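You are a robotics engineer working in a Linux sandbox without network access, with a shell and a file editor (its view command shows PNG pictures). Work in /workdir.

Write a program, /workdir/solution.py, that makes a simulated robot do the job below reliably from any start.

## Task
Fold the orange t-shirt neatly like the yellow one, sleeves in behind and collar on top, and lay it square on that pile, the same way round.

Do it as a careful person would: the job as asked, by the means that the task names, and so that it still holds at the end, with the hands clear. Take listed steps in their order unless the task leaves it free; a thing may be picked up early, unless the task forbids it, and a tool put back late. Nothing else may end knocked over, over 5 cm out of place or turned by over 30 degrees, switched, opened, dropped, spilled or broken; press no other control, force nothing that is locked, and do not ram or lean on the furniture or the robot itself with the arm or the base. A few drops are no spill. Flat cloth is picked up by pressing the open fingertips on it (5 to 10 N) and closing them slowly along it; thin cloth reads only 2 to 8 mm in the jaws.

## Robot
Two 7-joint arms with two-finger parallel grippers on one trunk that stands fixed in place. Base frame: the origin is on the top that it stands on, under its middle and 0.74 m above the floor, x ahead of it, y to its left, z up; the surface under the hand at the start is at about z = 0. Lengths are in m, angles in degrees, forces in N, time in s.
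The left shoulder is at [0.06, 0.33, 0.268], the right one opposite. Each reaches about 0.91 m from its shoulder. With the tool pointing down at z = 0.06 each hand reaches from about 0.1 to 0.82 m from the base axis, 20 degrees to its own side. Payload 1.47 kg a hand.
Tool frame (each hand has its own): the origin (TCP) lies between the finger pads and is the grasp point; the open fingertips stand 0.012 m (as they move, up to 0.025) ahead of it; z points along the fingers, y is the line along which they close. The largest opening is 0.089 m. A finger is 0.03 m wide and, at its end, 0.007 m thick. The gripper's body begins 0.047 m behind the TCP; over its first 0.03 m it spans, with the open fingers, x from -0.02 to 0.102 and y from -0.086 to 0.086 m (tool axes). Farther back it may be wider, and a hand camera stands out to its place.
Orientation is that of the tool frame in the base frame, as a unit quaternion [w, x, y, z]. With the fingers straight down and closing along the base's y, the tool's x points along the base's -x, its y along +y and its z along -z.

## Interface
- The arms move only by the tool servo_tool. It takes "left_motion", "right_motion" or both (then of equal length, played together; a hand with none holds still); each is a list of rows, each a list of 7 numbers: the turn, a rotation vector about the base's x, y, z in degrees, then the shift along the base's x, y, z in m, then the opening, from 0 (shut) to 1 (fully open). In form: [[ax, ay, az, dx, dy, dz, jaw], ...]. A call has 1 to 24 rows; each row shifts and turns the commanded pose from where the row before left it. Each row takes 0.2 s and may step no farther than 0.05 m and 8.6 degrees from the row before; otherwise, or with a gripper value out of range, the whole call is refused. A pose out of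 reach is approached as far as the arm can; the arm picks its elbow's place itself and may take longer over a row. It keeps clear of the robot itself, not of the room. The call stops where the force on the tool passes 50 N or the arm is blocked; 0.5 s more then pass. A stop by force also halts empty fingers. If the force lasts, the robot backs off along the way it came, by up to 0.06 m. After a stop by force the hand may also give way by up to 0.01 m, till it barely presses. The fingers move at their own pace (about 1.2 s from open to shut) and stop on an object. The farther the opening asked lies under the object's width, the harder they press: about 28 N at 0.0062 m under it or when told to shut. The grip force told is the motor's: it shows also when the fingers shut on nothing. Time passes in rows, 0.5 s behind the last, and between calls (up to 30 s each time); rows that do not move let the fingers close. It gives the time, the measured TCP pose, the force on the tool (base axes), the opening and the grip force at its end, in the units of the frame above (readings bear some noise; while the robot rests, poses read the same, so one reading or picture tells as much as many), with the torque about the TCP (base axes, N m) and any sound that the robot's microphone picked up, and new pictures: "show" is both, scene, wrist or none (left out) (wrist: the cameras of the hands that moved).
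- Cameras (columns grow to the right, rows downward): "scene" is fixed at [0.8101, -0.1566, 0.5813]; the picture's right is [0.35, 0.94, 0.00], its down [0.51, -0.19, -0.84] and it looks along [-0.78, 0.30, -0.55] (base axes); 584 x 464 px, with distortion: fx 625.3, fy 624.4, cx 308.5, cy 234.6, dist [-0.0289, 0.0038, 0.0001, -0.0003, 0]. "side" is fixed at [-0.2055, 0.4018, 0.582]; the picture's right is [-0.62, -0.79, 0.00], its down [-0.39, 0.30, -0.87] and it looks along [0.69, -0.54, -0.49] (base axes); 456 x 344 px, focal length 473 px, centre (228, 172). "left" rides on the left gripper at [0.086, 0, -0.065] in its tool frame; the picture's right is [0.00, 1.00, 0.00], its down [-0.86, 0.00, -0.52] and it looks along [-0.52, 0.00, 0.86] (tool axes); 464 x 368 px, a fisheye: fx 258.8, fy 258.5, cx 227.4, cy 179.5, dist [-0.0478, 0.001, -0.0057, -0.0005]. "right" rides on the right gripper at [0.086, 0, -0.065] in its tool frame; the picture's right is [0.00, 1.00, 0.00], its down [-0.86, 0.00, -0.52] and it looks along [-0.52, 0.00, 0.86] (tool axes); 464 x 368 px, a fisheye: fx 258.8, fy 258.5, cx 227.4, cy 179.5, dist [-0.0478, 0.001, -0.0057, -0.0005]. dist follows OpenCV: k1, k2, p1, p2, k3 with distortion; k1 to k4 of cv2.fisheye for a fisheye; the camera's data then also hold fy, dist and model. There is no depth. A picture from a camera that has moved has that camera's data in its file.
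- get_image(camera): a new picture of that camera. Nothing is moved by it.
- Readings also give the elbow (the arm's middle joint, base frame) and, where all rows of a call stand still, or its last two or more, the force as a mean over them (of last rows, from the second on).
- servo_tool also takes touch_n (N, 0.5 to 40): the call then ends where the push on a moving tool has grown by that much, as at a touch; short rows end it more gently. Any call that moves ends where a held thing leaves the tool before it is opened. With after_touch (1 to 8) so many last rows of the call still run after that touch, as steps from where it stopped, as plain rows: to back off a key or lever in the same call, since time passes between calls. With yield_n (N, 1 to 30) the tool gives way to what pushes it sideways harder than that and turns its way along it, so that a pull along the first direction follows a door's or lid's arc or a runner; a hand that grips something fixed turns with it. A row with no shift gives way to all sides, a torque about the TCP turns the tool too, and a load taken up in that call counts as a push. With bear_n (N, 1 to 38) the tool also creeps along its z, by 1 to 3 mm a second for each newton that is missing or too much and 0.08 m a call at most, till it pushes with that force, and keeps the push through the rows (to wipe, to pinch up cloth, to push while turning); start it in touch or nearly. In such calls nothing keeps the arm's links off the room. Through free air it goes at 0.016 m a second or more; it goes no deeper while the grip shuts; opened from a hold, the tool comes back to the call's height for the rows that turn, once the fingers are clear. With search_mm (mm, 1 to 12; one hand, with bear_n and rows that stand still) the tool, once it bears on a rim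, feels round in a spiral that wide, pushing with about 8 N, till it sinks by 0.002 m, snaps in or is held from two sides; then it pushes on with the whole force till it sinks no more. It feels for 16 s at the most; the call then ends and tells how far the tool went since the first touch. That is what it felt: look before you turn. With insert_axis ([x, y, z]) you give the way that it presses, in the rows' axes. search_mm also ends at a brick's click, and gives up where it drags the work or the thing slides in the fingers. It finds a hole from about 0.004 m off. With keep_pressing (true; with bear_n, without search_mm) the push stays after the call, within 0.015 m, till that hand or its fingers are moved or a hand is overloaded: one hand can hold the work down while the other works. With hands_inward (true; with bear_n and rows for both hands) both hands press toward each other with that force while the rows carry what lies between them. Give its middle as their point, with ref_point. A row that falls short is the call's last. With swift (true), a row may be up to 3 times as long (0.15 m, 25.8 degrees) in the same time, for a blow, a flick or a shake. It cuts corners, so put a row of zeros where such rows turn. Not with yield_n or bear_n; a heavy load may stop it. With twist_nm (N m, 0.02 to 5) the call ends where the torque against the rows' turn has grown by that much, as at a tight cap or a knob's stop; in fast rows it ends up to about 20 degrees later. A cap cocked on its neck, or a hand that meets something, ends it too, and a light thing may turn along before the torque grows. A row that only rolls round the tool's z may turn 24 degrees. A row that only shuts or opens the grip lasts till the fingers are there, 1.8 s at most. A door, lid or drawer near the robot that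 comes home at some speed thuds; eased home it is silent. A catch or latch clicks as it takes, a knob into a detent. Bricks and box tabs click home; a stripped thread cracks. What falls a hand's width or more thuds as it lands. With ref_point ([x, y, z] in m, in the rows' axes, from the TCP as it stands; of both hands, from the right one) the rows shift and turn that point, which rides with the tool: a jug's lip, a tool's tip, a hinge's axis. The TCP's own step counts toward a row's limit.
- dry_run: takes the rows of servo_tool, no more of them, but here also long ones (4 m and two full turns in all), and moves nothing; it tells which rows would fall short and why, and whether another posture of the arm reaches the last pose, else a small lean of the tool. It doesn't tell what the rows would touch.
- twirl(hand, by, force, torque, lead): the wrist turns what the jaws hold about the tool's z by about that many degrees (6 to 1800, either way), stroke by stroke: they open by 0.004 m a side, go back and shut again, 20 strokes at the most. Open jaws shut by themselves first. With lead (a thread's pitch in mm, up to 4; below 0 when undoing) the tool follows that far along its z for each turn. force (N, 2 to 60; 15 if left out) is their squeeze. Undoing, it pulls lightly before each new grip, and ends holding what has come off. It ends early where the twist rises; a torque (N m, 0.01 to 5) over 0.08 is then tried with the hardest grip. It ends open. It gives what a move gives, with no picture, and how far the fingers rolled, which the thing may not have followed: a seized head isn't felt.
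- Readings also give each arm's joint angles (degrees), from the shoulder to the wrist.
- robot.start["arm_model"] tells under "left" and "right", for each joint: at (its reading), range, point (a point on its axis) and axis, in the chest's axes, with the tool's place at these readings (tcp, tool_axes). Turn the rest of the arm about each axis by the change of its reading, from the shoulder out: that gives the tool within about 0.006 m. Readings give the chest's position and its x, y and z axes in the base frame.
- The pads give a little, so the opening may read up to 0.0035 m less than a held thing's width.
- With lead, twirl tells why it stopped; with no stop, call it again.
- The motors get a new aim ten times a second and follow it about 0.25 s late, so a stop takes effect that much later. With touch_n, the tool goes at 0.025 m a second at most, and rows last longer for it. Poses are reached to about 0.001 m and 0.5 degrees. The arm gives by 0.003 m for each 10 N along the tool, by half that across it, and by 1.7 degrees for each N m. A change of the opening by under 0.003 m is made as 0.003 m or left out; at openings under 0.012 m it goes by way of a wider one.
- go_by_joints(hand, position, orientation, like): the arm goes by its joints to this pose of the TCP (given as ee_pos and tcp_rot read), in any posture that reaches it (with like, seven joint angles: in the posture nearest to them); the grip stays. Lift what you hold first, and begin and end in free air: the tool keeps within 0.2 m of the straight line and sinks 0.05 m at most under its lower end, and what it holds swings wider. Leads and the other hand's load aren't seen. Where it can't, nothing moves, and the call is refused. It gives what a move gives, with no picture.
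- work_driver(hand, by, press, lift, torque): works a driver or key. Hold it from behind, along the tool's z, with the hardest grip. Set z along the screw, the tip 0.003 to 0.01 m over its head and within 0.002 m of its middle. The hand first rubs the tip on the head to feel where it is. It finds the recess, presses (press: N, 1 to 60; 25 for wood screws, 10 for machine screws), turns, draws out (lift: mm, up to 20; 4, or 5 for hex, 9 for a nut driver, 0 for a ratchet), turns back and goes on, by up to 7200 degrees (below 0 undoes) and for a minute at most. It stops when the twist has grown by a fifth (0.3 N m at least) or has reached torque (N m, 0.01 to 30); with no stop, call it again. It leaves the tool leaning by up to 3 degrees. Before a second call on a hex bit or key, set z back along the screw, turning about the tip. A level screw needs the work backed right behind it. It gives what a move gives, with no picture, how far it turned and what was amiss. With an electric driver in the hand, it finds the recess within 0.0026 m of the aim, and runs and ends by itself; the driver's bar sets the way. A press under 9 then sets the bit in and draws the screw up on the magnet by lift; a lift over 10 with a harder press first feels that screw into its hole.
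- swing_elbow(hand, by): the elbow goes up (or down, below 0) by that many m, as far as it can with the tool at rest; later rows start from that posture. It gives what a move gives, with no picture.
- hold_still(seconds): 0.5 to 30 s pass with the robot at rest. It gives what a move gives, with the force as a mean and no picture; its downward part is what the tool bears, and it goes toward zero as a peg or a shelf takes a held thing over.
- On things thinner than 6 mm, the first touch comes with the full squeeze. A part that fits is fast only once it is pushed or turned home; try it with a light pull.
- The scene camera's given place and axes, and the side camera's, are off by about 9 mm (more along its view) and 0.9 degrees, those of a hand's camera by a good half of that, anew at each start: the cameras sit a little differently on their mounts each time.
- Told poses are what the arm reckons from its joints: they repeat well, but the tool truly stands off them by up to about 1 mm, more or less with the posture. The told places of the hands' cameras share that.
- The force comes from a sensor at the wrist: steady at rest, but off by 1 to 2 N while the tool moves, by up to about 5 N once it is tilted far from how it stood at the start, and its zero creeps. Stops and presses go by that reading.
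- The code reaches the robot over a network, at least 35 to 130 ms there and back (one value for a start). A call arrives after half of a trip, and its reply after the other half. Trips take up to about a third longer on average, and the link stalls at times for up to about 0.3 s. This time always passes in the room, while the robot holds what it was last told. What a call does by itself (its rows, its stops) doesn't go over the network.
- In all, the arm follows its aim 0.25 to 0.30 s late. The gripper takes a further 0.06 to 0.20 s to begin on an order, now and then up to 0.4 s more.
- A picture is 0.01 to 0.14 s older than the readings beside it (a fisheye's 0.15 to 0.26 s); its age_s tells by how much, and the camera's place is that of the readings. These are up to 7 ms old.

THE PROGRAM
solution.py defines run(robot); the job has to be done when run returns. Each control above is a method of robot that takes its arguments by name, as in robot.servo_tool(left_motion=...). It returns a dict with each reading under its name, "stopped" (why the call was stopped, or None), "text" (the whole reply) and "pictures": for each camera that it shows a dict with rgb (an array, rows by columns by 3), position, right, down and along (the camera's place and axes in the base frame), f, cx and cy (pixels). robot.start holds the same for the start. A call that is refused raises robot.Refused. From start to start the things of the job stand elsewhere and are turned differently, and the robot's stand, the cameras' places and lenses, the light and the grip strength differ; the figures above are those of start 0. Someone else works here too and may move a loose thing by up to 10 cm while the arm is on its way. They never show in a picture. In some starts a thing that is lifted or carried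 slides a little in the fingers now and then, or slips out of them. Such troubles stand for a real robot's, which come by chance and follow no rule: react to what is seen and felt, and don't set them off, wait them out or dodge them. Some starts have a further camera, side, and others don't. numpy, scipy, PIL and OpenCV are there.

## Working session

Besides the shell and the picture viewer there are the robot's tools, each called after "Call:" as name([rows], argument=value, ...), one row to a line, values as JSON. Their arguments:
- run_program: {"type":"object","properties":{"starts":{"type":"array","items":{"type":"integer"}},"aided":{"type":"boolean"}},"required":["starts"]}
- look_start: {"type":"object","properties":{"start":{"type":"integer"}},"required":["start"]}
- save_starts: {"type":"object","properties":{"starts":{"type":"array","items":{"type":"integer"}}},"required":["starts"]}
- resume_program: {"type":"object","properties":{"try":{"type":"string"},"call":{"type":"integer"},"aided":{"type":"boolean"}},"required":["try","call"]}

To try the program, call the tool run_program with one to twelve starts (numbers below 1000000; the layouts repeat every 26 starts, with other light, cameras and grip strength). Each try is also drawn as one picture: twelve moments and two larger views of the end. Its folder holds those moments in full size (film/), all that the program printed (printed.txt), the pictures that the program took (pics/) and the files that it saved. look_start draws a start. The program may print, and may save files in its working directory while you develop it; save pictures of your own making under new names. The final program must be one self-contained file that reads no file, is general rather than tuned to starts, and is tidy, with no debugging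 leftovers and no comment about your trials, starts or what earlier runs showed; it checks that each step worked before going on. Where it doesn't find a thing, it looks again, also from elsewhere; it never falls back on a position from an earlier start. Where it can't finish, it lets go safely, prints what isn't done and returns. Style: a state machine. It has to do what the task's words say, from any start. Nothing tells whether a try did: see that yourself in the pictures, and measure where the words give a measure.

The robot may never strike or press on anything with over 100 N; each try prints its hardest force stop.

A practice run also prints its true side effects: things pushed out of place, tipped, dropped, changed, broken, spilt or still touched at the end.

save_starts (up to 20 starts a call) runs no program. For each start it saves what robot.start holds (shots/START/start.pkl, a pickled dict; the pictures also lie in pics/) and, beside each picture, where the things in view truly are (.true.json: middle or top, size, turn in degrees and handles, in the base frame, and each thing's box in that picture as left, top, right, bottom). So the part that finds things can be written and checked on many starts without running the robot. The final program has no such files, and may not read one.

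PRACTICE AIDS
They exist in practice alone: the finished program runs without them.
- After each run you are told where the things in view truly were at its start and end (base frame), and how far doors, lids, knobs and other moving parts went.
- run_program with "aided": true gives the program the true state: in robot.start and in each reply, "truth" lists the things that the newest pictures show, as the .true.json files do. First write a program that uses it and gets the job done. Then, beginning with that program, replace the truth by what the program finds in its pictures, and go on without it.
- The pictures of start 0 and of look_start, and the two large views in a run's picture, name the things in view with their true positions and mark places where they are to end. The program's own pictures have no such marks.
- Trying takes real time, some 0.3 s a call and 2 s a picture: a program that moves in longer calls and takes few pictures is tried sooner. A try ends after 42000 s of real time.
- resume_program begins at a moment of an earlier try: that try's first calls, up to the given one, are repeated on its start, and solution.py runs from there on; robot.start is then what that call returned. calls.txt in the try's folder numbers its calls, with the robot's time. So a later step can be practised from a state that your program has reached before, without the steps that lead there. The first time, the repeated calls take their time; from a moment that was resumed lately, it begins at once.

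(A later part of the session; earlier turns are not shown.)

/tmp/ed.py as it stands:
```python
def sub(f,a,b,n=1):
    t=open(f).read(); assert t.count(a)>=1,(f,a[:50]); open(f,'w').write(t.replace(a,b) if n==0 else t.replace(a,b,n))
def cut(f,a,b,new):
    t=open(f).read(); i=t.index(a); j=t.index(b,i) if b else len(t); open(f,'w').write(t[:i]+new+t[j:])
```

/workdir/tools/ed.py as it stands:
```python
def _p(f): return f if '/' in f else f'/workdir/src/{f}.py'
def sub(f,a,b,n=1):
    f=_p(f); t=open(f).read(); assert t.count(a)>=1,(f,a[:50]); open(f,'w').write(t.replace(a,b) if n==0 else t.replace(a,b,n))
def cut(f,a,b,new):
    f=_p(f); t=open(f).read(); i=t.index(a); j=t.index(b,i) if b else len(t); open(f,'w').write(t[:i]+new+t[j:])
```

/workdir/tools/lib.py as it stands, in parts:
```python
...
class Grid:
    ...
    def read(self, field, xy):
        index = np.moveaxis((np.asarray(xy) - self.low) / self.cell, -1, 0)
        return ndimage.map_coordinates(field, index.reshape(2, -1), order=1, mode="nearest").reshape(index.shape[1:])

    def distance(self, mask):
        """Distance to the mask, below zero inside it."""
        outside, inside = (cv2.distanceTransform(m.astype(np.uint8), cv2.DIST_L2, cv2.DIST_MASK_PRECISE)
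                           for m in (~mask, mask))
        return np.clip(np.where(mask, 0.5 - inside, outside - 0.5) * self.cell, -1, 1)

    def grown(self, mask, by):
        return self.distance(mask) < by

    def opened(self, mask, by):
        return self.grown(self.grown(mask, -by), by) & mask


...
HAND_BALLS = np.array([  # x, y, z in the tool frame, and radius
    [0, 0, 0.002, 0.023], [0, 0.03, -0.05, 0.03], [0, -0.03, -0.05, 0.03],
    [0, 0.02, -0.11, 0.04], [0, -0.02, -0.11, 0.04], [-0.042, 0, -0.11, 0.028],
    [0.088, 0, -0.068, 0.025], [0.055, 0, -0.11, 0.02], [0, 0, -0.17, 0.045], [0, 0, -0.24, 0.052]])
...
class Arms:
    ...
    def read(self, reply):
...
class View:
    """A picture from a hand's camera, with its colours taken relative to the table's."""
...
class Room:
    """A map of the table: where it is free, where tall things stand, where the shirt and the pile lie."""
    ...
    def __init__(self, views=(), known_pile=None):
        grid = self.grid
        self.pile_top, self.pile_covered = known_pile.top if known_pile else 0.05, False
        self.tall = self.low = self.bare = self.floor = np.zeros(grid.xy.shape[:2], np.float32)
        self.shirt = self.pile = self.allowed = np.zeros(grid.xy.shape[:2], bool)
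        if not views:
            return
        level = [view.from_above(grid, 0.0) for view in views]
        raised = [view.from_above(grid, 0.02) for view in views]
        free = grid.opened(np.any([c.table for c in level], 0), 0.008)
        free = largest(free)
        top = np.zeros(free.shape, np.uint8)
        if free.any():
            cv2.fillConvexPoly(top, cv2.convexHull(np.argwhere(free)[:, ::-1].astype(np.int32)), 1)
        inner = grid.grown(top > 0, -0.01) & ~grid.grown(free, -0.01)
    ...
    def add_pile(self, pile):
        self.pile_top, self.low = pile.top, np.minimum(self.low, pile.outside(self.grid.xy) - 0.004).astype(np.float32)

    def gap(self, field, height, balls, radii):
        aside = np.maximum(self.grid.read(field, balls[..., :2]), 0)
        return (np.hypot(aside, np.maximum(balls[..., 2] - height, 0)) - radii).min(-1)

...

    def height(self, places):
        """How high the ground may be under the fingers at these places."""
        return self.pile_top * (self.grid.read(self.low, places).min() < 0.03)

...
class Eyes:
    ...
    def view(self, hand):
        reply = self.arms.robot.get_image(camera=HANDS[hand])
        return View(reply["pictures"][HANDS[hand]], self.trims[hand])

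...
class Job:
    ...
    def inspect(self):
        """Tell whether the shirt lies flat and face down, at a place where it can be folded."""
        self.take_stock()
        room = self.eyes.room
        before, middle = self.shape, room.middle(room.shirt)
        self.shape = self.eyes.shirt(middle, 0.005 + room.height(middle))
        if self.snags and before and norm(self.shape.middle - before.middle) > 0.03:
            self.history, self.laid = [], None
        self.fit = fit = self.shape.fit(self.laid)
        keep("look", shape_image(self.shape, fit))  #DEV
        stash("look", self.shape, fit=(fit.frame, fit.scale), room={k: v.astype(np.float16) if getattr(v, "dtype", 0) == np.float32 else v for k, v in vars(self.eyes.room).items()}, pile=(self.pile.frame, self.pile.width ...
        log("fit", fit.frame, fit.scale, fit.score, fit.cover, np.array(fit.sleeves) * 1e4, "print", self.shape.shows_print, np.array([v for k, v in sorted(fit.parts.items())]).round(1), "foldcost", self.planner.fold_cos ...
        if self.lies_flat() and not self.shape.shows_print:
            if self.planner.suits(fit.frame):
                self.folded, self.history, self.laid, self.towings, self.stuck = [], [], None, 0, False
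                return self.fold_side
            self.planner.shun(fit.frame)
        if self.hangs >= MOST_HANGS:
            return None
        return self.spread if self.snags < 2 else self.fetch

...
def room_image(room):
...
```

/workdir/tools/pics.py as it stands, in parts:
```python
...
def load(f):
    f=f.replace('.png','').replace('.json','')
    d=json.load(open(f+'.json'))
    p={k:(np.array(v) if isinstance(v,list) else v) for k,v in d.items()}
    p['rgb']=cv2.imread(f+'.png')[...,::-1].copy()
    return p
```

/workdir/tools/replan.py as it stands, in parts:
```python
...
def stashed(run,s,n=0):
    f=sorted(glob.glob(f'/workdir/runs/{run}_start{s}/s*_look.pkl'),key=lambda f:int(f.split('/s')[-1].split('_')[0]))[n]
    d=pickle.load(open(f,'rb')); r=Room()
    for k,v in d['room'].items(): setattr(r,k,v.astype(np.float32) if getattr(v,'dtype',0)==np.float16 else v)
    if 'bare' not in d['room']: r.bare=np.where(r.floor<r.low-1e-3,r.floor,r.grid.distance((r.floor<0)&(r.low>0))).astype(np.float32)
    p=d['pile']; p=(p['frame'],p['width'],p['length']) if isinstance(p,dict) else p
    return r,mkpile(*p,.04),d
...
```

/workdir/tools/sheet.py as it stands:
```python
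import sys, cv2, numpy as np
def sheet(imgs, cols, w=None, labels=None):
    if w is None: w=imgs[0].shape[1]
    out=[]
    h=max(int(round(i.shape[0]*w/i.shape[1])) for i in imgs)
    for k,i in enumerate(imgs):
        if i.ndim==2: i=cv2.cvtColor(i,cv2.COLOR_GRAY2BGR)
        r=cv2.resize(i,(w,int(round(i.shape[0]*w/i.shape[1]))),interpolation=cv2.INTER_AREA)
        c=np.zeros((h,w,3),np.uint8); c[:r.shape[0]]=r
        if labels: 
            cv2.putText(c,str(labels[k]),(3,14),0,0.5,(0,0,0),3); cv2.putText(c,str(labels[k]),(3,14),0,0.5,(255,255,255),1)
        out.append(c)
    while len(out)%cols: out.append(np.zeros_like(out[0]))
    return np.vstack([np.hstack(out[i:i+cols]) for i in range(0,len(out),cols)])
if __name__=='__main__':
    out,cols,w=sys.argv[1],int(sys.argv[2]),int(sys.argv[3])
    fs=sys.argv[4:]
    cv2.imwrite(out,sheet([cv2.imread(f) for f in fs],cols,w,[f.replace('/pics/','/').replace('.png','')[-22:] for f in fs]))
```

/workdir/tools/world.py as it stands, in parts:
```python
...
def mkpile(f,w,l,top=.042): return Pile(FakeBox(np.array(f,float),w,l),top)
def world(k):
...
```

View /workdir/view/a.png

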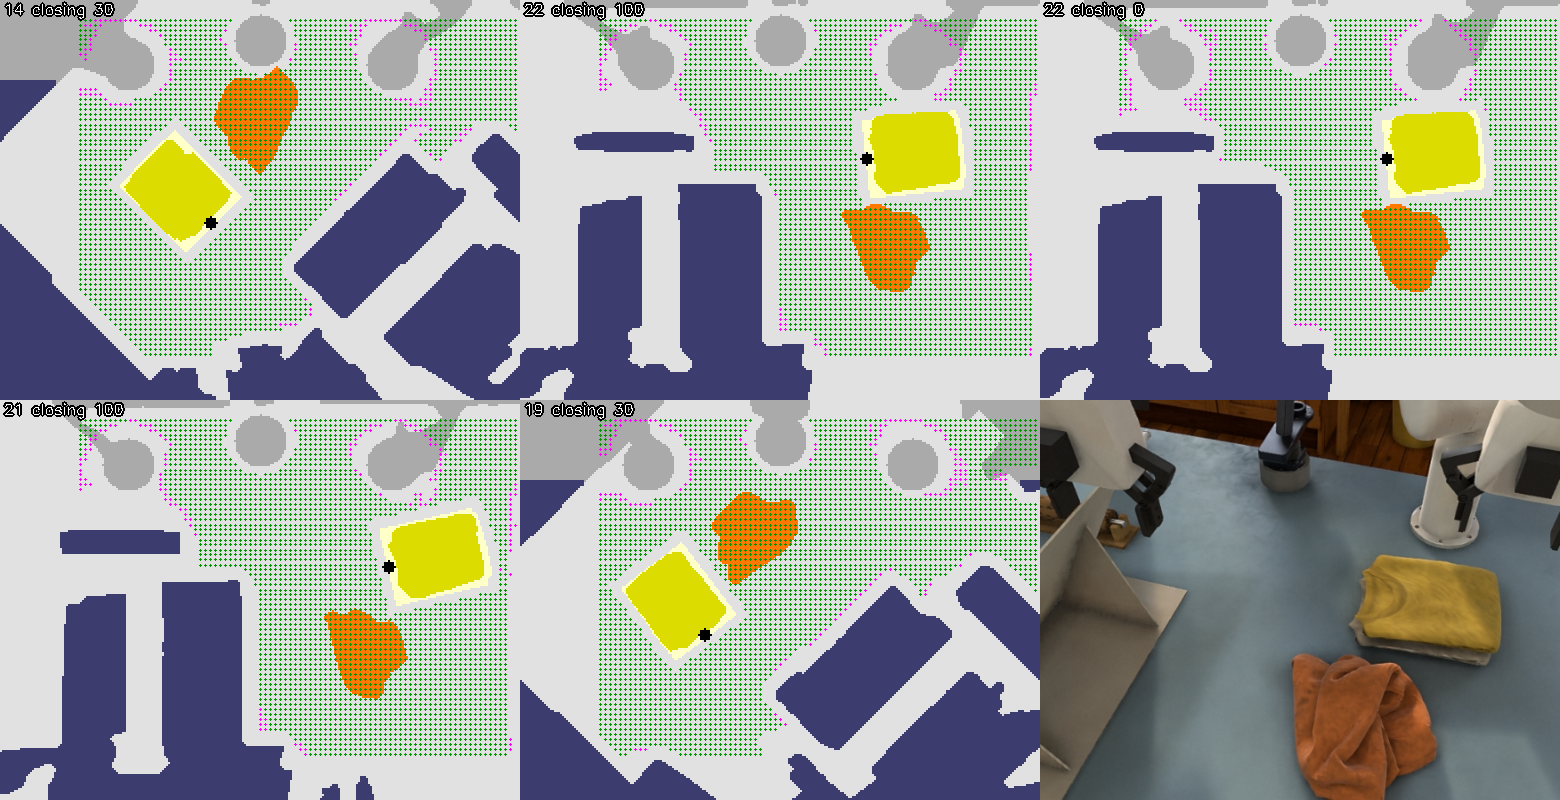

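```bash
cd /workdir; cat tools/world.py tools/pics.py; for k in $(seq 0 25); do for d in $(ls -d runs/02[2-6]_start* | sort -r); do s=${d##*start}; if [ $((s%26)) = $k ]; then echo -n "$k:${d#runs/} "; break; fi; done; done; echo; ls runs/026_start203/pics | head -30 | tr '\n' ' '; grep -n 'tall' src/*.py | cut -c1-170
```

```text
import sys,glob,json; sys.path.insert(0,'/workdir/tools')
from lib import *
from pics import load
from sheet import sheet
import pickle,time
class FakeBox:
    def __init__(s,*a): s.a=a; s.proud=np.array([.009,.003,.003,.003])
    def bounds(s): return s.a
def mkpile(f,w,l,top=.042): return Pile(FakeBox(np.array(f,float),w,l),top)
def world(k):
    d=glob.glob(f'/workdir/runs/00[56]_start{k}')[0]
    vs=[View(load(f)) for f in sorted(glob.glob(d+'/pics/002_[lr]*.png'))+sorted(glob.glob(d+'/pics/003_[lr]*.png'))]
    r=Room(vs)
    T={}
    for f in glob.glob(f'/workdir/shots/{k}/pics/*.true.json'):
        for t in json.load(open(f))['things']: T[t['name']]=t
    y=T['folded yellow t-shirt']; a=y['yaw']+90
    return r,mkpile([*(np.array(y['centre'][:2])-.1145*heading(a)),a],.189,.229,.042)
if __name__=='__main__':
  ims=[];L=[]
  for k in ([int(a) for a in sys.argv[1:]] or range(23)):
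    r,pile=world(k); t=time.time(); p=Planner(r,pile)
    land=min(p.landings.values())
    lay=np.min([c for h,c in p.lay.items() if h[0]=='shoulders'],0)
    tot=p.fold+lay; i=np.argmin(tot)
    print(k,'n',len(p.frames),'land %.1f'%land,'best fold %.1f lay %.1f foot %.1f'%(p.fold[i]-land,lay[i],p.foot[i]),'dir',p.frames[i,2],'ok',(tot<tot[i]+2).sum(),
      'again by class',[float(round(min((p.again[f]+p.foot)[np.cos(np.radians(p.frames[:,2]-a))>.9].min(initial=999),999),1)) for f,a in ((1,180),(1,0))],'t %.1f'%(time.time()-t))
    im=cv2.resize(room_image(r),None,fx=1,fy=1)
    cv2.polylines(im,[((on_table(p.frames[i],*np.array(BODY[:1]+SLEEVE+BODY[2:]+[(-a,b) for a,b in (BODY[:1]+SLEEVE+BODY[2:])[::-1]]).T)-r.grid.low)/.005)[:,::-1].astype(np.int32)],1,(0,0,255),1)
    ims.append(im[:,40:320]);L.append(k)
  cv2.imwrite('/workdir/view/a.png',sheet(ims,6,260,L))
import json,glob,cv2,numpy as np,os
def load(f):
    f=f.replace('.png','').replace('.json','')
    d=json.load(open(f+'.json'))
    p={k:(np.array(v) if isinstance(v,list) else v) for k,v in d.items()}
    p['rgb']=cv2.imread(f+'.png')[...,::-1].copy()
    return p
0:026_start182 1:026_start183 2:026_start184 3:026_start185 4:024_start134 5:026_start187 6:026_start188 7:026_start189 8:025_start164 9:025_start165 10:026_start192 11:026_start193 12:025_start168 13:025_start169 16:025_start172 18:025_start174 19:024_start149 20:026_start202 21:026_start203 23:024_start153 24:025_start180 25:025_start181 
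000_left.json 000_left.png 000_right.json 000_right.png 000_scene.json 000_scene.png 000_side.json 000_side.png 010_left.json 010_left.png 011_right.json 011_right.png 014_left.json 014_left.png 015_right.json 015_right.png 019_left.json 019_left.png 022_left.json 022_left.png 025_left.json 025_left.png 029_right.json 029_right.png 032_right.json 032_right.png 035_right.json 035_right.png 039_left.json 039_left.png src/0_dev.py:24:    im = np.full((*room.tall.shape, 3), 225, np.uint8)
src/0_dev.py:26:    im[room.tall < 0] = (110, 60, 60)
src/2_model.py:152:              + tightness(room.tall_gap(balls, STRAY_RADII) - 0.005, 0.06, 2)
src/4_sight.py:116:    """A map of the table: where it is free, where tall things stand, where the shirt and the pile lie."""
src/4_sight.py:118:    TALL = 0.28  # what is not table, shirt or pile is taken to be this tall
src/4_sight.py:124:        self.tall = self.low = self.bare = self.floor = np.zeros(grid.xy.shape[:2], np.float32)
src/4_sight.py:151:        tall = other & (robot > 0.07) & (grid.xy[..., 0] > 0.1)
src/4_sight.py:152:        self.tall = grid.distance(grid.opened(tall, 0.007))
src/4_sight.py:165:    def tall_gap(self, balls, radii):
src/4_sight.py:166:        return self.gap(self.tall, self.TALL, balls, radii)
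src/8_hands.py:188:        cost += tightness(room.grid.read(room.tall, swept).min() + 0.01, 0.12, 4)
```

```bash
cd /workdir; cat > /tmp/e29.py <<'E'
import sys; sys.path.insert(0,'/workdir/tools')
from ed import sub,cut
sub('4_sight','''    TALL = 0.28  # what is not table, shirt or pile is taken to be this tall
''','''    TALL = 0.28  # what is not table, shirt or pile is taken to be this tall, unless the table shows through there
    VOXEL = 0.01
''')
sub('4_sight','''        self.shirt = self.pile = self.allowed = np.zeros(grid.xy.shape[:2], bool)
''','''        self.shirt = self.pile = self.allowed = np.zeros(grid.xy.shape[:2], bool)
        self.space = np.clip(np.arange(0, 0.6, self.VOXEL) - self.TALL, 0, 1)[None, None]
''')
sub('4_sight','''        tall = other & (robot > 0.07) & (grid.xy[..., 0] > 0.1)
        self.tall = grid.distance(grid.opened(tall, 0.007))
''','''        self.tall = grid.distance(grid.opened(other & (robot > 0.07) & (grid.xy[..., 0] > 0.1), 0.007))
        self.space = self.carved(views, [grid.grown(free & c.table | near_shirt & c.orange, -0.005) for c in level])
''')
cut('4_sight','''    def gap(self''','''    def height(''','''    def carved(self, views, grounds):
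        """For the space over the table, the distance to the tall things, less what the views see the ground through."""
        places = self.grid.xy[::2, ::2]
        solid = np.zeros((*places.shape[:2], round(0.6 / self.VOXEL)), bool)
        for layer in range(round(self.TALL / self.VOXEL), -1, -1):
            passed = [self.grid.read(ground.astype(np.float32), view.eye[:2] + (places - view.eye[:2])
                                     / max(1 - layer * self.VOXEL / view.eye[2], 0.1)) > 0.9 for view, ground in zip(views, grounds)]
            solid[..., layer] = solid[..., layer + 1] | (self.tall[::2, ::2] < 0) & ~np.any(passed, 0)
        return (ndimage.distance_transform_edt(~solid) * self.VOXEL).astype(np.float32)

    def tall_gap(self, balls, radii):
        index = np.moveaxis(balls - np.r_[self.grid.low, 0], -1, 0) / self.VOXEL
        return (ndimage.map_coordinates(self.space, index, order=1, mode="nearest") - radii).min(-1)

    def low_gap(self, balls, radii):
        over_table = (balls[..., 2] - radii)[..., 1:].min(-1) - 0.008  # the first ball is the fingertips
        balls, radii = balls[..., :len(HAND_BALLS), :], radii[:len(HAND_BALLS)]
        aside = np.maximum(self.grid.read(self.low, balls[..., :2]), 0)
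        return np.minimum((np.hypot(aside, np.maximum(balls[..., 2] - self.pile_top, 0)) - radii).min(-1), over_table)

''')
sub('9_job','''for k, v in vars(self.eyes.room).items()}''','''for k, v in vars(self.eyes.room).items() if k != "space" or not self.hangs}''')
E
python /tmp/e29.py; python tools/build.py lib; cat > tools/allrooms.py <<'E'
"""room + pile of every layout, from the first survey of a recent run"""
import sys,glob,pickle,os; sys.path.insert(0,'/workdir/tools')
import lib; from lib import *
from world import world,mkpile
from pics import load
def room_at(d):
    f=sorted(glob.glob(d+'/pics/*_left.png')+glob.glob(d+'/pics/*_right.png'))[2:6]
    return Room([View(load(x)) for x in f])
def room_of(k):
    r,p=world(k if k<23 else 0)
    for d in sorted(glob.glob('/workdir/runs/02[2-6]_start*'),reverse=True):
        if int(d.split('start')[1])%26==k and glob.glob(d+'/s*_look.pkl'):
            r=room_at(d); q=pickle.load(open(sorted(glob.glob(d+'/s*_look.pkl'))[0],'rb'))['pile']
            p=mkpile(*((q['frame'],q['width'],q['length']) if isinstance(q,dict) else q),.04); break
    r.add_pile(p); return r,p
if __name__=='__main__':
    from sheet import sheet
    import time
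    ims=[];L=[int(a) for a in sys.argv[1:]]
    for k in L:
        t=time.time(); r,p=room_of(k); print('%.1f'%(time.time()-t),end=' ')
        im=room_image(r); h=cv2.resize((r.space<.001).sum(-1).astype(np.uint8),None,fx=2,fy=2,interpolation=0)[:im.shape[0],:im.shape[1]]
        im[r.tall<0]=cv2.applyColorMap(h*8,cv2.COLORMAP_JET)[r.tall<0]
        ims.append(im[:210,30:330])
    cv2.imwrite('/workdir/view/a.png',sheet(ims,4,390,L))
E
python - <<'E'
import sys; sys.path.insert(0,'/workdir/tools')
from ed import sub
sub('/workdir/tools/replan.py',"    p=d['pile'];","    if 'space' not in d['room']:\n        from allrooms import room_at\n        r.space=room_at(f'/workdir/runs/{run}_start{s}').space\n    p=d['pile'];")
E
OMP_NUM_THREADS=1 python tools/allrooms.py 1 22 14 19 3 11 7 21; cp view/a.png view/b.png; OMP_NUM_THREADS=1 python /tmp/gen.py
```

```text
0.6 0.3 0.3 0.6 0.5 0.6 0.5 0.5 22 0 room 500 lay 50 {90: 1, 105: 4, 120: 8, 255: 1, 270: 5, 285: 8, 300: 9, 315: 5, 330: 4, 345: 5} flaps 42 2h 0 halve 2 all {} 1s
14 0 room 73 lay 36 {0: 1, 15: 5, 105: 4, 120: 7, 135: 1, 285: 2, 300: 5, 315: 11} flaps 5 2h 3 halve 12 all {285: 1, 300: 2, 315: 1} 1s
21 0 room 500 lay 156 {0: 15, 15: 27, 30: 13, 90: 7, 105: 11, 120: 3, 135: 1, 180: 4, 195: 16, 210: 4, 240: 2, 255: 4, 270: 6, 285: 8, 300: 6, 315: 11, 330: 13, 345: 5} flaps 65 2h 13 halve 61 all {15: 4, 90: 2, 105: 2, 195: 9, 210: 2, 300: 1, 315: 1} 3s
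1 0 room 500 lay 210 {0: 15, 60: 1, 75: 7, 90: 24, 105: 29, 120: 24, 150: 1, 240: 2, 255: 14, 270: 28, 285: 32, 300: 14, 315: 2, 330: 3, 345: 14} flaps 80 2h 2 halve 90 all {60: 1, 75: 3, 105: 3, 255: 3, 270: 8, 285: 13, 300: 2, 315: 2} 4s
11 0 room 500 lay 208 {0: 21, 15: 9, 75: 2, 90: 6, 105: 5, 135: 3, 150: 6, 165: 15, 180: 27, 195: 6, 225: 1, 240: 1, 255: 1, 270: 11, 285: 21, 300: 24, 315: 12, 330: 14, 345: 23} flaps 177 2h 31 halve 130 all {0: 19, 15: 6, 75: 1, 90: 3, 105: 4, 135: 3, 150: 6, 165: 11, 180: 10, 195: 1, 285: 4, 300: 9, 315: 2, 330: 8, 345: 18} 3s
19 0 room 284 lay 160 {0: 10, 15: 14, 30: 1, 45: 5, 60: 5, 75: 2, 90: 5, 105: 15, 120: 16, 135: 10, 195: 1, 210: 2, 225: 7, 240: 6, 255: 4, 270: 5, 285: 11, 300: 19, 315: 19, 345: 3} flaps 35 2h 30 halve 124 all {15: 1, 60: 1, 75: 1, 90: 2, 105: 2, 270: 1, 285: 7, 300: 14, 315: 2} 4s
```

View /workdir/view/b.png

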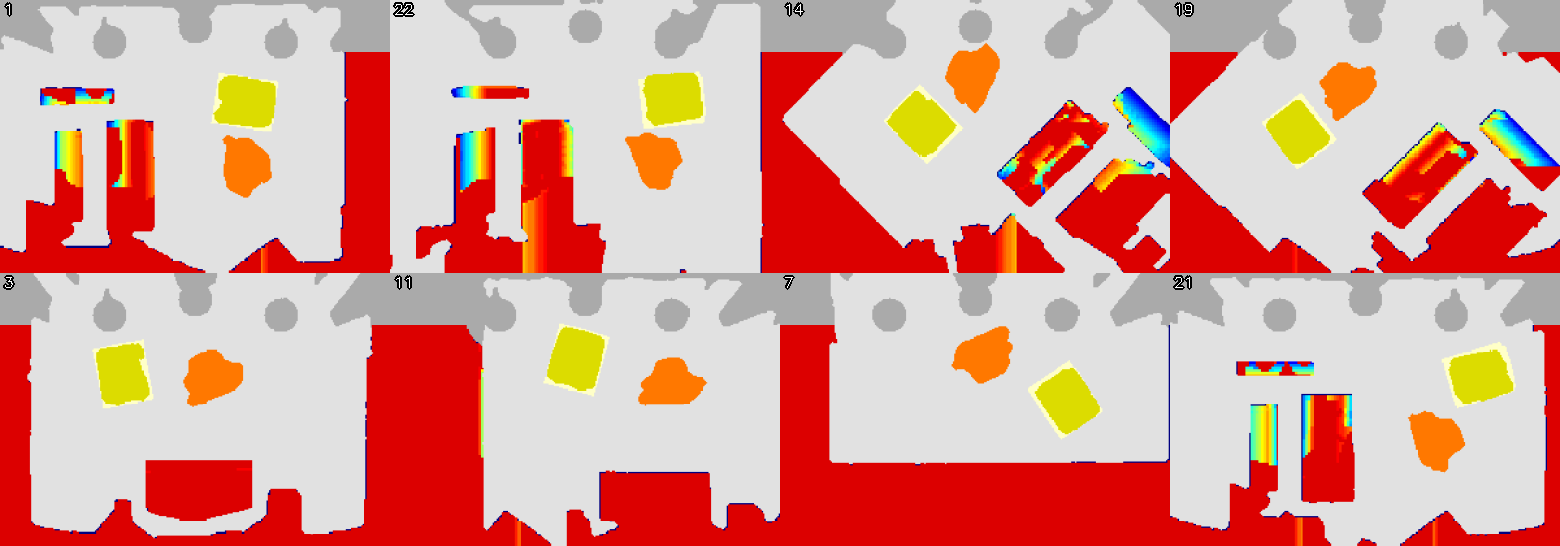

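```bash
cd /workdir; wc -l src/*.py
```

```text
    64 src/0_dev.py
    90 src/1_geometry.py
   268 src/2_model.py
   210 src/3_arms.py
   188 src/4_sight.py
   205 src/5_shirt.py
   292 src/6_plan.py
    98 src/7_eyes.py
   235 src/8_hands.py
   339 src/9_job.py
  1989 total
```

```bash
cd /workdir; cat src/6_plan.py
```

```text
# -------------------------------------------------------------------------------------- planning

PINCH_Z, LAY_Z = 0.03, 0.04
EDGE_INSET = 0.005  # of a grip from the cloth's edge; a deeper one leaves the edge turned over
CORNER_HALF = 0.066  # half the distance of the hands on the corners of the folded shirt
TURNS = list(itertools.product((1, 0, -1), (0, 1, 2)))
HOLDS = list(itertools.product((1, -1), TURNS))
CLOSE_HOLDS = [hold for hold in HOLDS if hold[1] != (0, 1)]  # side by side, the cameras cannot both be inward
# The ways to hang the shirt: the left one of the two grips on the pattern, the way along the pattern in
# which the hands then lay it out, and how far it hangs down. A blind hold is reckoned as one near the top.
HANGS = {"hem": ((0.14, EDGE_INSET), -1, 0.42), "blind": ((0.125, 0.355), 1, 0.36)}
GRIPS = {"hem": "hem", "edge": "hem", "shoulders": "blind", "tips": "blind"}  # as which way each grip is reckoned
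HANG_COST, ONE_HAND_COST, OVER_PILE_COST, TOW_COST = 4.0, 10.0, 12.0, 14.0
LATTICE = np.array([0.025, 0.025, 15.0])  # the steps between the frames that are weighed
PACKET_LENGTH = 0.215
HANG_CARE, FLAP_CARE, PACKET_CARE = 0.3, 1.5, 6.0
FLAP_GRIPS = np.array([(0.15, 0.018), (0.19, 0.295)])  # at the corner of the hem and at the end of the sleeve
BODY_RIM = np.array([(side * a, b) for side in (1, -1) for a, b in
                     [(0.05, 0.425), (0.13, 0.385), *itertools.product((0.05, BODY_HALF), np.arange(0, 0.36, 0.06))]])
HEM_RIM = BODY_RIM[BODY_RIM[:, 1] < 0.1]
SLEEVE_RIM = np.array([(0.2, 0.24), (0.21, 0.29), (0.19, 0.35), (-0.2, 0.24), (-0.21, 0.29), (-0.19, 0.35)])


def plain_cost(room, poses, care):
    """The burden of poses as they are; hopeless ones are not worked out."""
    out, line = poses[..., :2] - SHOULDERS[:, :2], poses[..., 0, :2] - poses[..., 1, :2]
    turns = poses[..., 3] - bearing(out)
    low, high = np.array(WRIST_RANGE).T
    hopeful = ((turns > low) & (turns < high) & (norm(out) < 0.9)).all((0, -1)) & (line[..., 1] > -0.77 * norm(line)).all(0)
    costs = np.full(poses.shape[:-2], np.inf)
    if hopeful.any():
        costs[:, hopeful] = burden(room, poses[:, hopeful], care)
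    return costs


def least_cost(room, ways, levels, care, extras=0.0):
    """For each case, the worst burden on the best way. The poses are given by ways, stages and cases.

    Where every way is blocked, the hands are twisted and leant to see whether that frees one.
    """
    poses = np.swapaxes(ways, 0, 1)
    costs = plain_cost(room, poses, care)
    totals = costs.max(0) + extras
    doubtful = (totals.min(0) >= BLOCKED) & np.isfinite(totals) & (np.asarray(extras) < BLOCKED)
    for cost, stage, level in zip(costs, poses, levels):
        rows = doubtful & (cost >= BLOCKED)
        if rows.any():
            cost[rows] = 2 + np.concatenate([relieved(room, part, level, care) for part in portions(stage[rows], 200)])
            doubtful &= cost < BLOCKED
    return np.minimum((costs.max(0) + extras).min(0), 9 * BLOCKED)


def lone_cost(room, pick, put, closing):
    """How awkward it is for the better hand to take cloth at pick and put it down, its jaws closing along that bearing."""
    return np.maximum(lone_strains(room, np.c_[pick, closing], 1.0), lone_strains(room, np.c_[put, closing], 0.0)).min(-1)


def lone_strains(room, frames, level):
    """The strain of either hand, either way round, on the table at these frames, its jaws closing along them."""
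    xy, closing, costs = frames[:, :2], frames[:, 2], []
    for hand, turn in itertools.product((0, 1), (90, -90)):
        poses = stance(hand, xy, LAY_Z - 0.01 * level, wrist_yaw(hand, xy, closing + turn), 0.0, level)
        cost = arm_strain(room, hand, poses)[0]
        rows = (cost >= BLOCKED) & (norm(xy - SHOULDERS[hand, :2]) < 0.9)
        if rows.any():
            cost[rows] = 2 + np.concatenate([leanings(room, hand, part, level)[0].min(1) for part in portions(poses[rows], 200)])
        costs.append(cost)
    return np.stack(costs, -1)


def roughly(cost_of, frames):
    """The costs of frames; if they are many, those of the nearest points of the lattice."""
    if len(frames) < 200:
        return cost_of(frames)
    cells = np.round(frames / LATTICE)
    cells[:, 2] %= 360 / LATTICE[2]
    cells, back = np.unique(cells, axis=0, return_inverse=True)
    return cost_of(cells * LATTICE)[back.ravel()]


def tow_courses(length):
    """Courses of frames, seen from the first, through which a folded piece follows as its near end is pulled."""
    bends = [*itertools.product((-1, 0, 1), repeat=2), (0.5, 0.5), (-0.5, -0.5)]
    for travel, bend in itertools.product((0.06, 0.12, 0.2, 0.3), bends):
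        turns = np.r_[0, np.cumsum(np.repeat(bend, 4))] / 8 * min(28 * travel / length ** 2, 110)
        pivots = np.r_[[[0, 0]], np.cumsum(heading((turns[1:] + turns[:-1]) / 2), 0)] * -travel / 8
        yield np.c_[pivots + 0.65 * length * (heading(0) - heading(turns)), turns]


def placed(frames, course):
    """A course that is seen from its first frame, begun at each of these frames."""
    frames = frames[:, None]
    return np.dstack([on_table(frames, course[:, 1], course[:, 0]), frames[..., 2] + course[:, 2]])


def alike(frames, frame, distance, angle):
    return (norm(frames[:, :2] - frame[:2]) < distance) & (abs(wrap(frames[:, 2] - frame[2])) < angle)


def pair_on(frames, across, along, z):
    """The pair poses with the left hand at this place in the frames and the right hand opposite."""
    return pair_at(on_table(frames, across, along), on_table(frames, -across, along), z)


class Pile:
    """The pile of folded shirts. Its frame runs from the middle of the folded edge to the collar."""

    def __init__(self, box, top):
        self.box, self.top = box, top
        self.frame, self.width, self.length = box.bounds()
        self.middle = on_table(self.frame, 0, self.length / 2)

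    def outside(self, xy):
        """How far places lie outside the pile's outline."""
        across, along = in_frame(self.frame, xy)
        return np.maximum(abs(across) - self.width / 2, abs(along - self.length / 2) - self.length / 2)

    def landing(self, left_side, half=CORNER_HALF):
        """The course of pair poses that draws the hanging, folded shirt over the collar's end onto the pile."""
        beyond = self.length + 0.04
        places = np.r_[[(beyond, self.length + 0.03)], between((beyond, self.length + 0.015), (0.06, 0.042), 9),
                       [(0.026, 0.032)]]
        return np.array([pair_on(self.frame, left_side * half, along, self.top + z) for along, z in places])


class Planner:
    """Where to lay the shirt so that it can be folded there, and by which grips to get it there.

    A hold is the side of the pattern that the left hand is on as the shirt lies face down, and the turns
    of the hands. A face is 1 for face down and -1 for face up.
    """

    def __init__(self, room, pile):
        self.room, self.pile = room, pile
        lattice = np.mgrid[0.2:0.7:0.025, -0.45:0.46:0.025, 0:360:15]
        middles = lattice.reshape(3, -1).T
        frames = np.c_[middles[:, :2] - 0.21 * heading(middles[:, 2]), middles[:, 2]]
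        cramped = np.minimum(self.cramped(frames), self.over_pile(frames))
        keep = np.argsort(cramped + 8 * norm(middles[:, :2] - (0.35, 0)))[:2000]
        keep = keep[cramped[keep] < BLOCKED]
        self.frames = frames[keep]

        def with_margin(costs):
            """Raise the costs of places whose neighbours are bad, as the cloth falls only roughly as planned."""
            sums = np.zeros((2, len(frames)))
            sums[0, keep], sums[1, keep] = np.minimum(costs, BLOCKED), 1
            total, count = (ndimage.uniform_filter(part.reshape(lattice.shape[1:]), 3, mode="wrap") for part in sums)
            return costs + 0.15 * total.ravel()[keep] / count.ravel()[keep]

        self.pick, self.lay = {}, {}
        for grip, (side, turns) in itertools.product(HANGS, HOLDS):
            course = self.course(self.frames, grip, side)
            stages = [pair_stance(pairs, turns) for pairs in course[[-1, -4, 1, 12]]]
            self.lay[grip, side, turns] = cramped[keep] + least_cost(room, [stages], [0.0] * 4, HANG_CARE)
            if grip == "hem":
                stages = [pair_stance(raised(course[-1], PINCH_Z - LAY_Z), turns, 1.0)]
                self.pick[side, turns] = with_margin(least_cost(room, [stages], [1.0], HANG_CARE))
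        ways = [(side, turns) for side, turns in CLOSE_HOLDS if abs(pile.landing(side)[0, 3] - 90) < 140]
        legs = np.array([pair_stance(pile.landing(side), turns) for side, turns in ways])
        landings = dict(zip(ways, eased(room, legs, 2, care=PACKET_CARE, samples=60)[1]))
        self.landings = {key: cost - min(landings.values()) for key, cost in landings.items()}
        self.fold = with_margin(self.fold_cost(self.frames)) + self.cramped(self.frames) - cramped[keep]
        self.onward, self.shunned = {}, np.zeros((0, 3))
        self.look_ahead()

    def look_ahead(self):
        """Work out, for each face and place, what remains to be done if the shirt is next hung by its hem."""
        self.onward = {face: np.full(len(self.frames), 9 * BLOCKED) for face in (1, -1)}
        for _ in range(3):
            held = {hold: self.choices(*hold).min(initial=9 * BLOCKED) for hold in HOLDS}
            self.onward = {face: np.min([self.pick[side, turns] + held[side * face, turns] for side, turns in HOLDS], 0)
                           for face in (1, -1)}

    def shun(self, frame):
        """Make places like this one dearer, as the shirt lay flat there and could not be folded."""
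        self.shunned = np.r_[self.shunned, [frame]]
        for key in self.lay:
            self.lay[key] = self.lay[key] + 10 * alike(self.frames, frame, 0.035, 10) + 5 * alike(self.frames, frame, 0.07, 25)
        self.look_ahead()

    def suits(self, frame):
        """Whether a shirt that lies flat in this frame can be folded there."""
        return not alike(self.shunned, frame, 0.02, 6).any() and self.fold_cost(frame)[0] < BLOCKED

    def holds_for(self, room, pile):
        """Whether the pile and the other things still stand as they did for this plan."""
        near = (norm(room.grid.xy - (0.3, 0)) < 0.45) & (np.maximum(room.floor, self.room.floor) < 0.1)
        return (norm(pile.middle - self.pile.middle) < 0.01 and abs(wrap(pile.frame[2] - self.pile.frame[2])) < 5
                and np.percentile(abs(room.floor - self.room.floor)[near], 95) < 0.02)

    @staticmethod
    def course(frames, grip, side):
        """The pair poses by which the hanging shirt is laid into these frames, from just above the table on."""
        (across, along), way, drop = HANGS[grip]
        places = np.r_[[(drop, drop + 0.04)], between((drop, drop), (0, 0), 20)]
        return np.array([pair_on(frames, side * across, along - way * back, LAY_Z + z) for back, z in places])

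    def choices(self, side, turns):
        """For each place where a shirt held by its hem may be laid, face down and face up, the cost of all the rest."""
        return HANG_COST + np.array([self.lay["hem", side, turns] + np.minimum(self.fold, self.onward[1]),
                                     self.lay["hem", -side, turns] + self.onward[-1]])

    def blind_choices(self, turns):
        """The same for a hold on unknown places, which is taken to leave the hem trailing, either side up."""
        rests = np.array([self.onward[face] for face in (1, -1)])
        rest = np.minimum(rests, rests.min() + 20).mean(0) + rests.min(0) - rests.min()
        return HANG_COST + np.array([self.lay["blind", side, turns] + rest for side in (1, -1)])

    def best_places(self, costs, count=2):
        """The cheapest places that lie well apart."""
        costs = costs.copy()
        for _ in range(count if len(costs) else 0):
            best = np.argmin(costs)
            yield best
            costs[alike(self.frames, self.frames[best], 0.06, 20)] = np.inf

    def clearance(self, field, frames, rim):
        return self.room.grid.read(field, on_table(frames[:, None], *rim.T)).min(1)

    def cramped(self, frames, field=None):
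        """How short of room the flat shirt is in these frames."""
        body, sleeves = (self.clearance(self.room.floor if field is None else field, frames, rim) for rim in (BODY_RIM, SLEEVE_RIM))
        return tightness(body + 0.012, 0.06, 8) + tightness(sleeves + 0.05, 0.075, 4)

    def over_pile(self, frames):
        """The same for a shirt that is only to be taken up again, and may lie on the pile but for its hem."""
        return OVER_PILE_COST + self.cramped(frames, self.room.bare) + tightness(self.clearance(self.room.low, frames, HEM_RIM), 0.06, 8)

    def fold_cost(self, frames):
        """How awkward it is to fold in both sides, to halve the shirt and to move it to the pile from these frames."""
        frames = np.atleast_2d(frames)
        total = 2 * BLOCKED * (self.clearance(self.room.floor, frames, BODY_RIM) < -0.025)
        for step in (self.flap_cost, lambda part: self.flap_cost(part, -1),
                     lambda part: self.with_tows(part, BODY_LENGTH, self.strip_cost)):
            left = total < BLOCKED
            if left.any():
                total[left] += step(frames[left])
        return total

    def tow_costs(self, frames, length, cost_of):
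        """For each course and each frame, the cost of towing a piece of this length and of the rest of the job."""
        rim = np.array(list(itertools.product((-0.085, 0.085), np.linspace(0, length, 5))))
        costs, ends = [], []
        for course in tow_courses(length):
            rows = placed(frames, course[::2])
            room = self.clearance(self.room.floor, rows.reshape(-1, 3), rim).reshape(len(frames), -1)
            costs.append(TOW_COST + 10 * norm(course[-1, :2]) + abs(np.diff(course[:, 2])).sum() / 40
                         + tightness(room.min(1) - np.minimum(room[:, 0], 0) + 0.004, 0.03, 3))
            ends.append(rows[:, -1])
        costs, ends = np.array(costs), np.array(ends)
        first = np.broadcast_to(lone_strains(self.room, frames, 1.0), (*costs.shape, 4))
        left = (costs < BLOCKED) & (first.min(-1) < BLOCKED)
        costs[~left] += BLOCKED
        if left.any():
            last = roughly(lambda part: lone_strains(self.room, part, 0.0), ends[left])
            costs[left] += np.maximum(first[left], last).min(-1) + roughly(cost_of, ends[left])
        return costs

    def with_tows(self, frames, length, cost_of):
        """The costs of going on with a piece at these frames, after towing it elsewhere if that is better."""
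        costs = cost_of(frames)
        dear = costs > 2 * TOW_COST
        if dear.any():
            costs[dear] = np.minimum(costs[dear], self.tow_costs(frames[dear], length, cost_of).min(0))
        return costs

    def flap_cost(self, frames, side=1):
        picks = [on_table(frames, side * across, along) for across, along in FLAP_GRIPS]
        puts = [on_table(frames, side * (self.pile.width - across), along) for across, along in FLAP_GRIPS]
        ways = [(pair_stance(pair_at(*picks[::order], PINCH_Z), turns, 1.0), pair_stance(pair_at(*puts[::order], LAY_Z), turns))
                for order, turns in HOLDS]
        singly = sum(lone_cost(self.room, pick, put, frames[:, 2] + 90) for pick, put in zip(picks, puts))
        return np.minimum(least_cost(self.room, ways, (1.0, 0.0), FLAP_CARE), ONE_HAND_COST + singly)

    def strip_cost(self, frames):
        """How awkward it is to halve a shirt whose sides are folded in, and then to move it to the pile."""
        ways = [[pair_stance(pair_on(frames, side * CORNER_HALF, along, LAY_Z), turns, level)
                 for along, level in ((0.008, 1.0), (0.37, 0.0))] for side, turns in CLOSE_HOLDS]
        costs = least_cost(self.room, ways, (1.0, 0.0), PACKET_CARE / 2)
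        left = costs < BLOCKED
        if left.any():
            creases = np.c_[on_table(frames[left], 0, BODY_LENGTH - PACKET_LENGTH), frames[left, 2]]
            costs[left] += self.with_tows(creases, PACKET_LENGTH, self.packet_cost)
        return costs

    def packet_cost(self, frames):
        """How awkward it is to move the halved shirt to the pile."""
        ways = [[pair_stance(pair_on(frames, side * CORNER_HALF, 0.016, LAY_Z), turns, 1.0)] for side, turns in CLOSE_HOLDS]
        landings = [[self.landings.get((-side, turns), 5 * BLOCKED)] for side, turns in CLOSE_HOLDS]
        return least_cost(self.room, ways, (1.0,), PACKET_CARE, np.array(landings))
```

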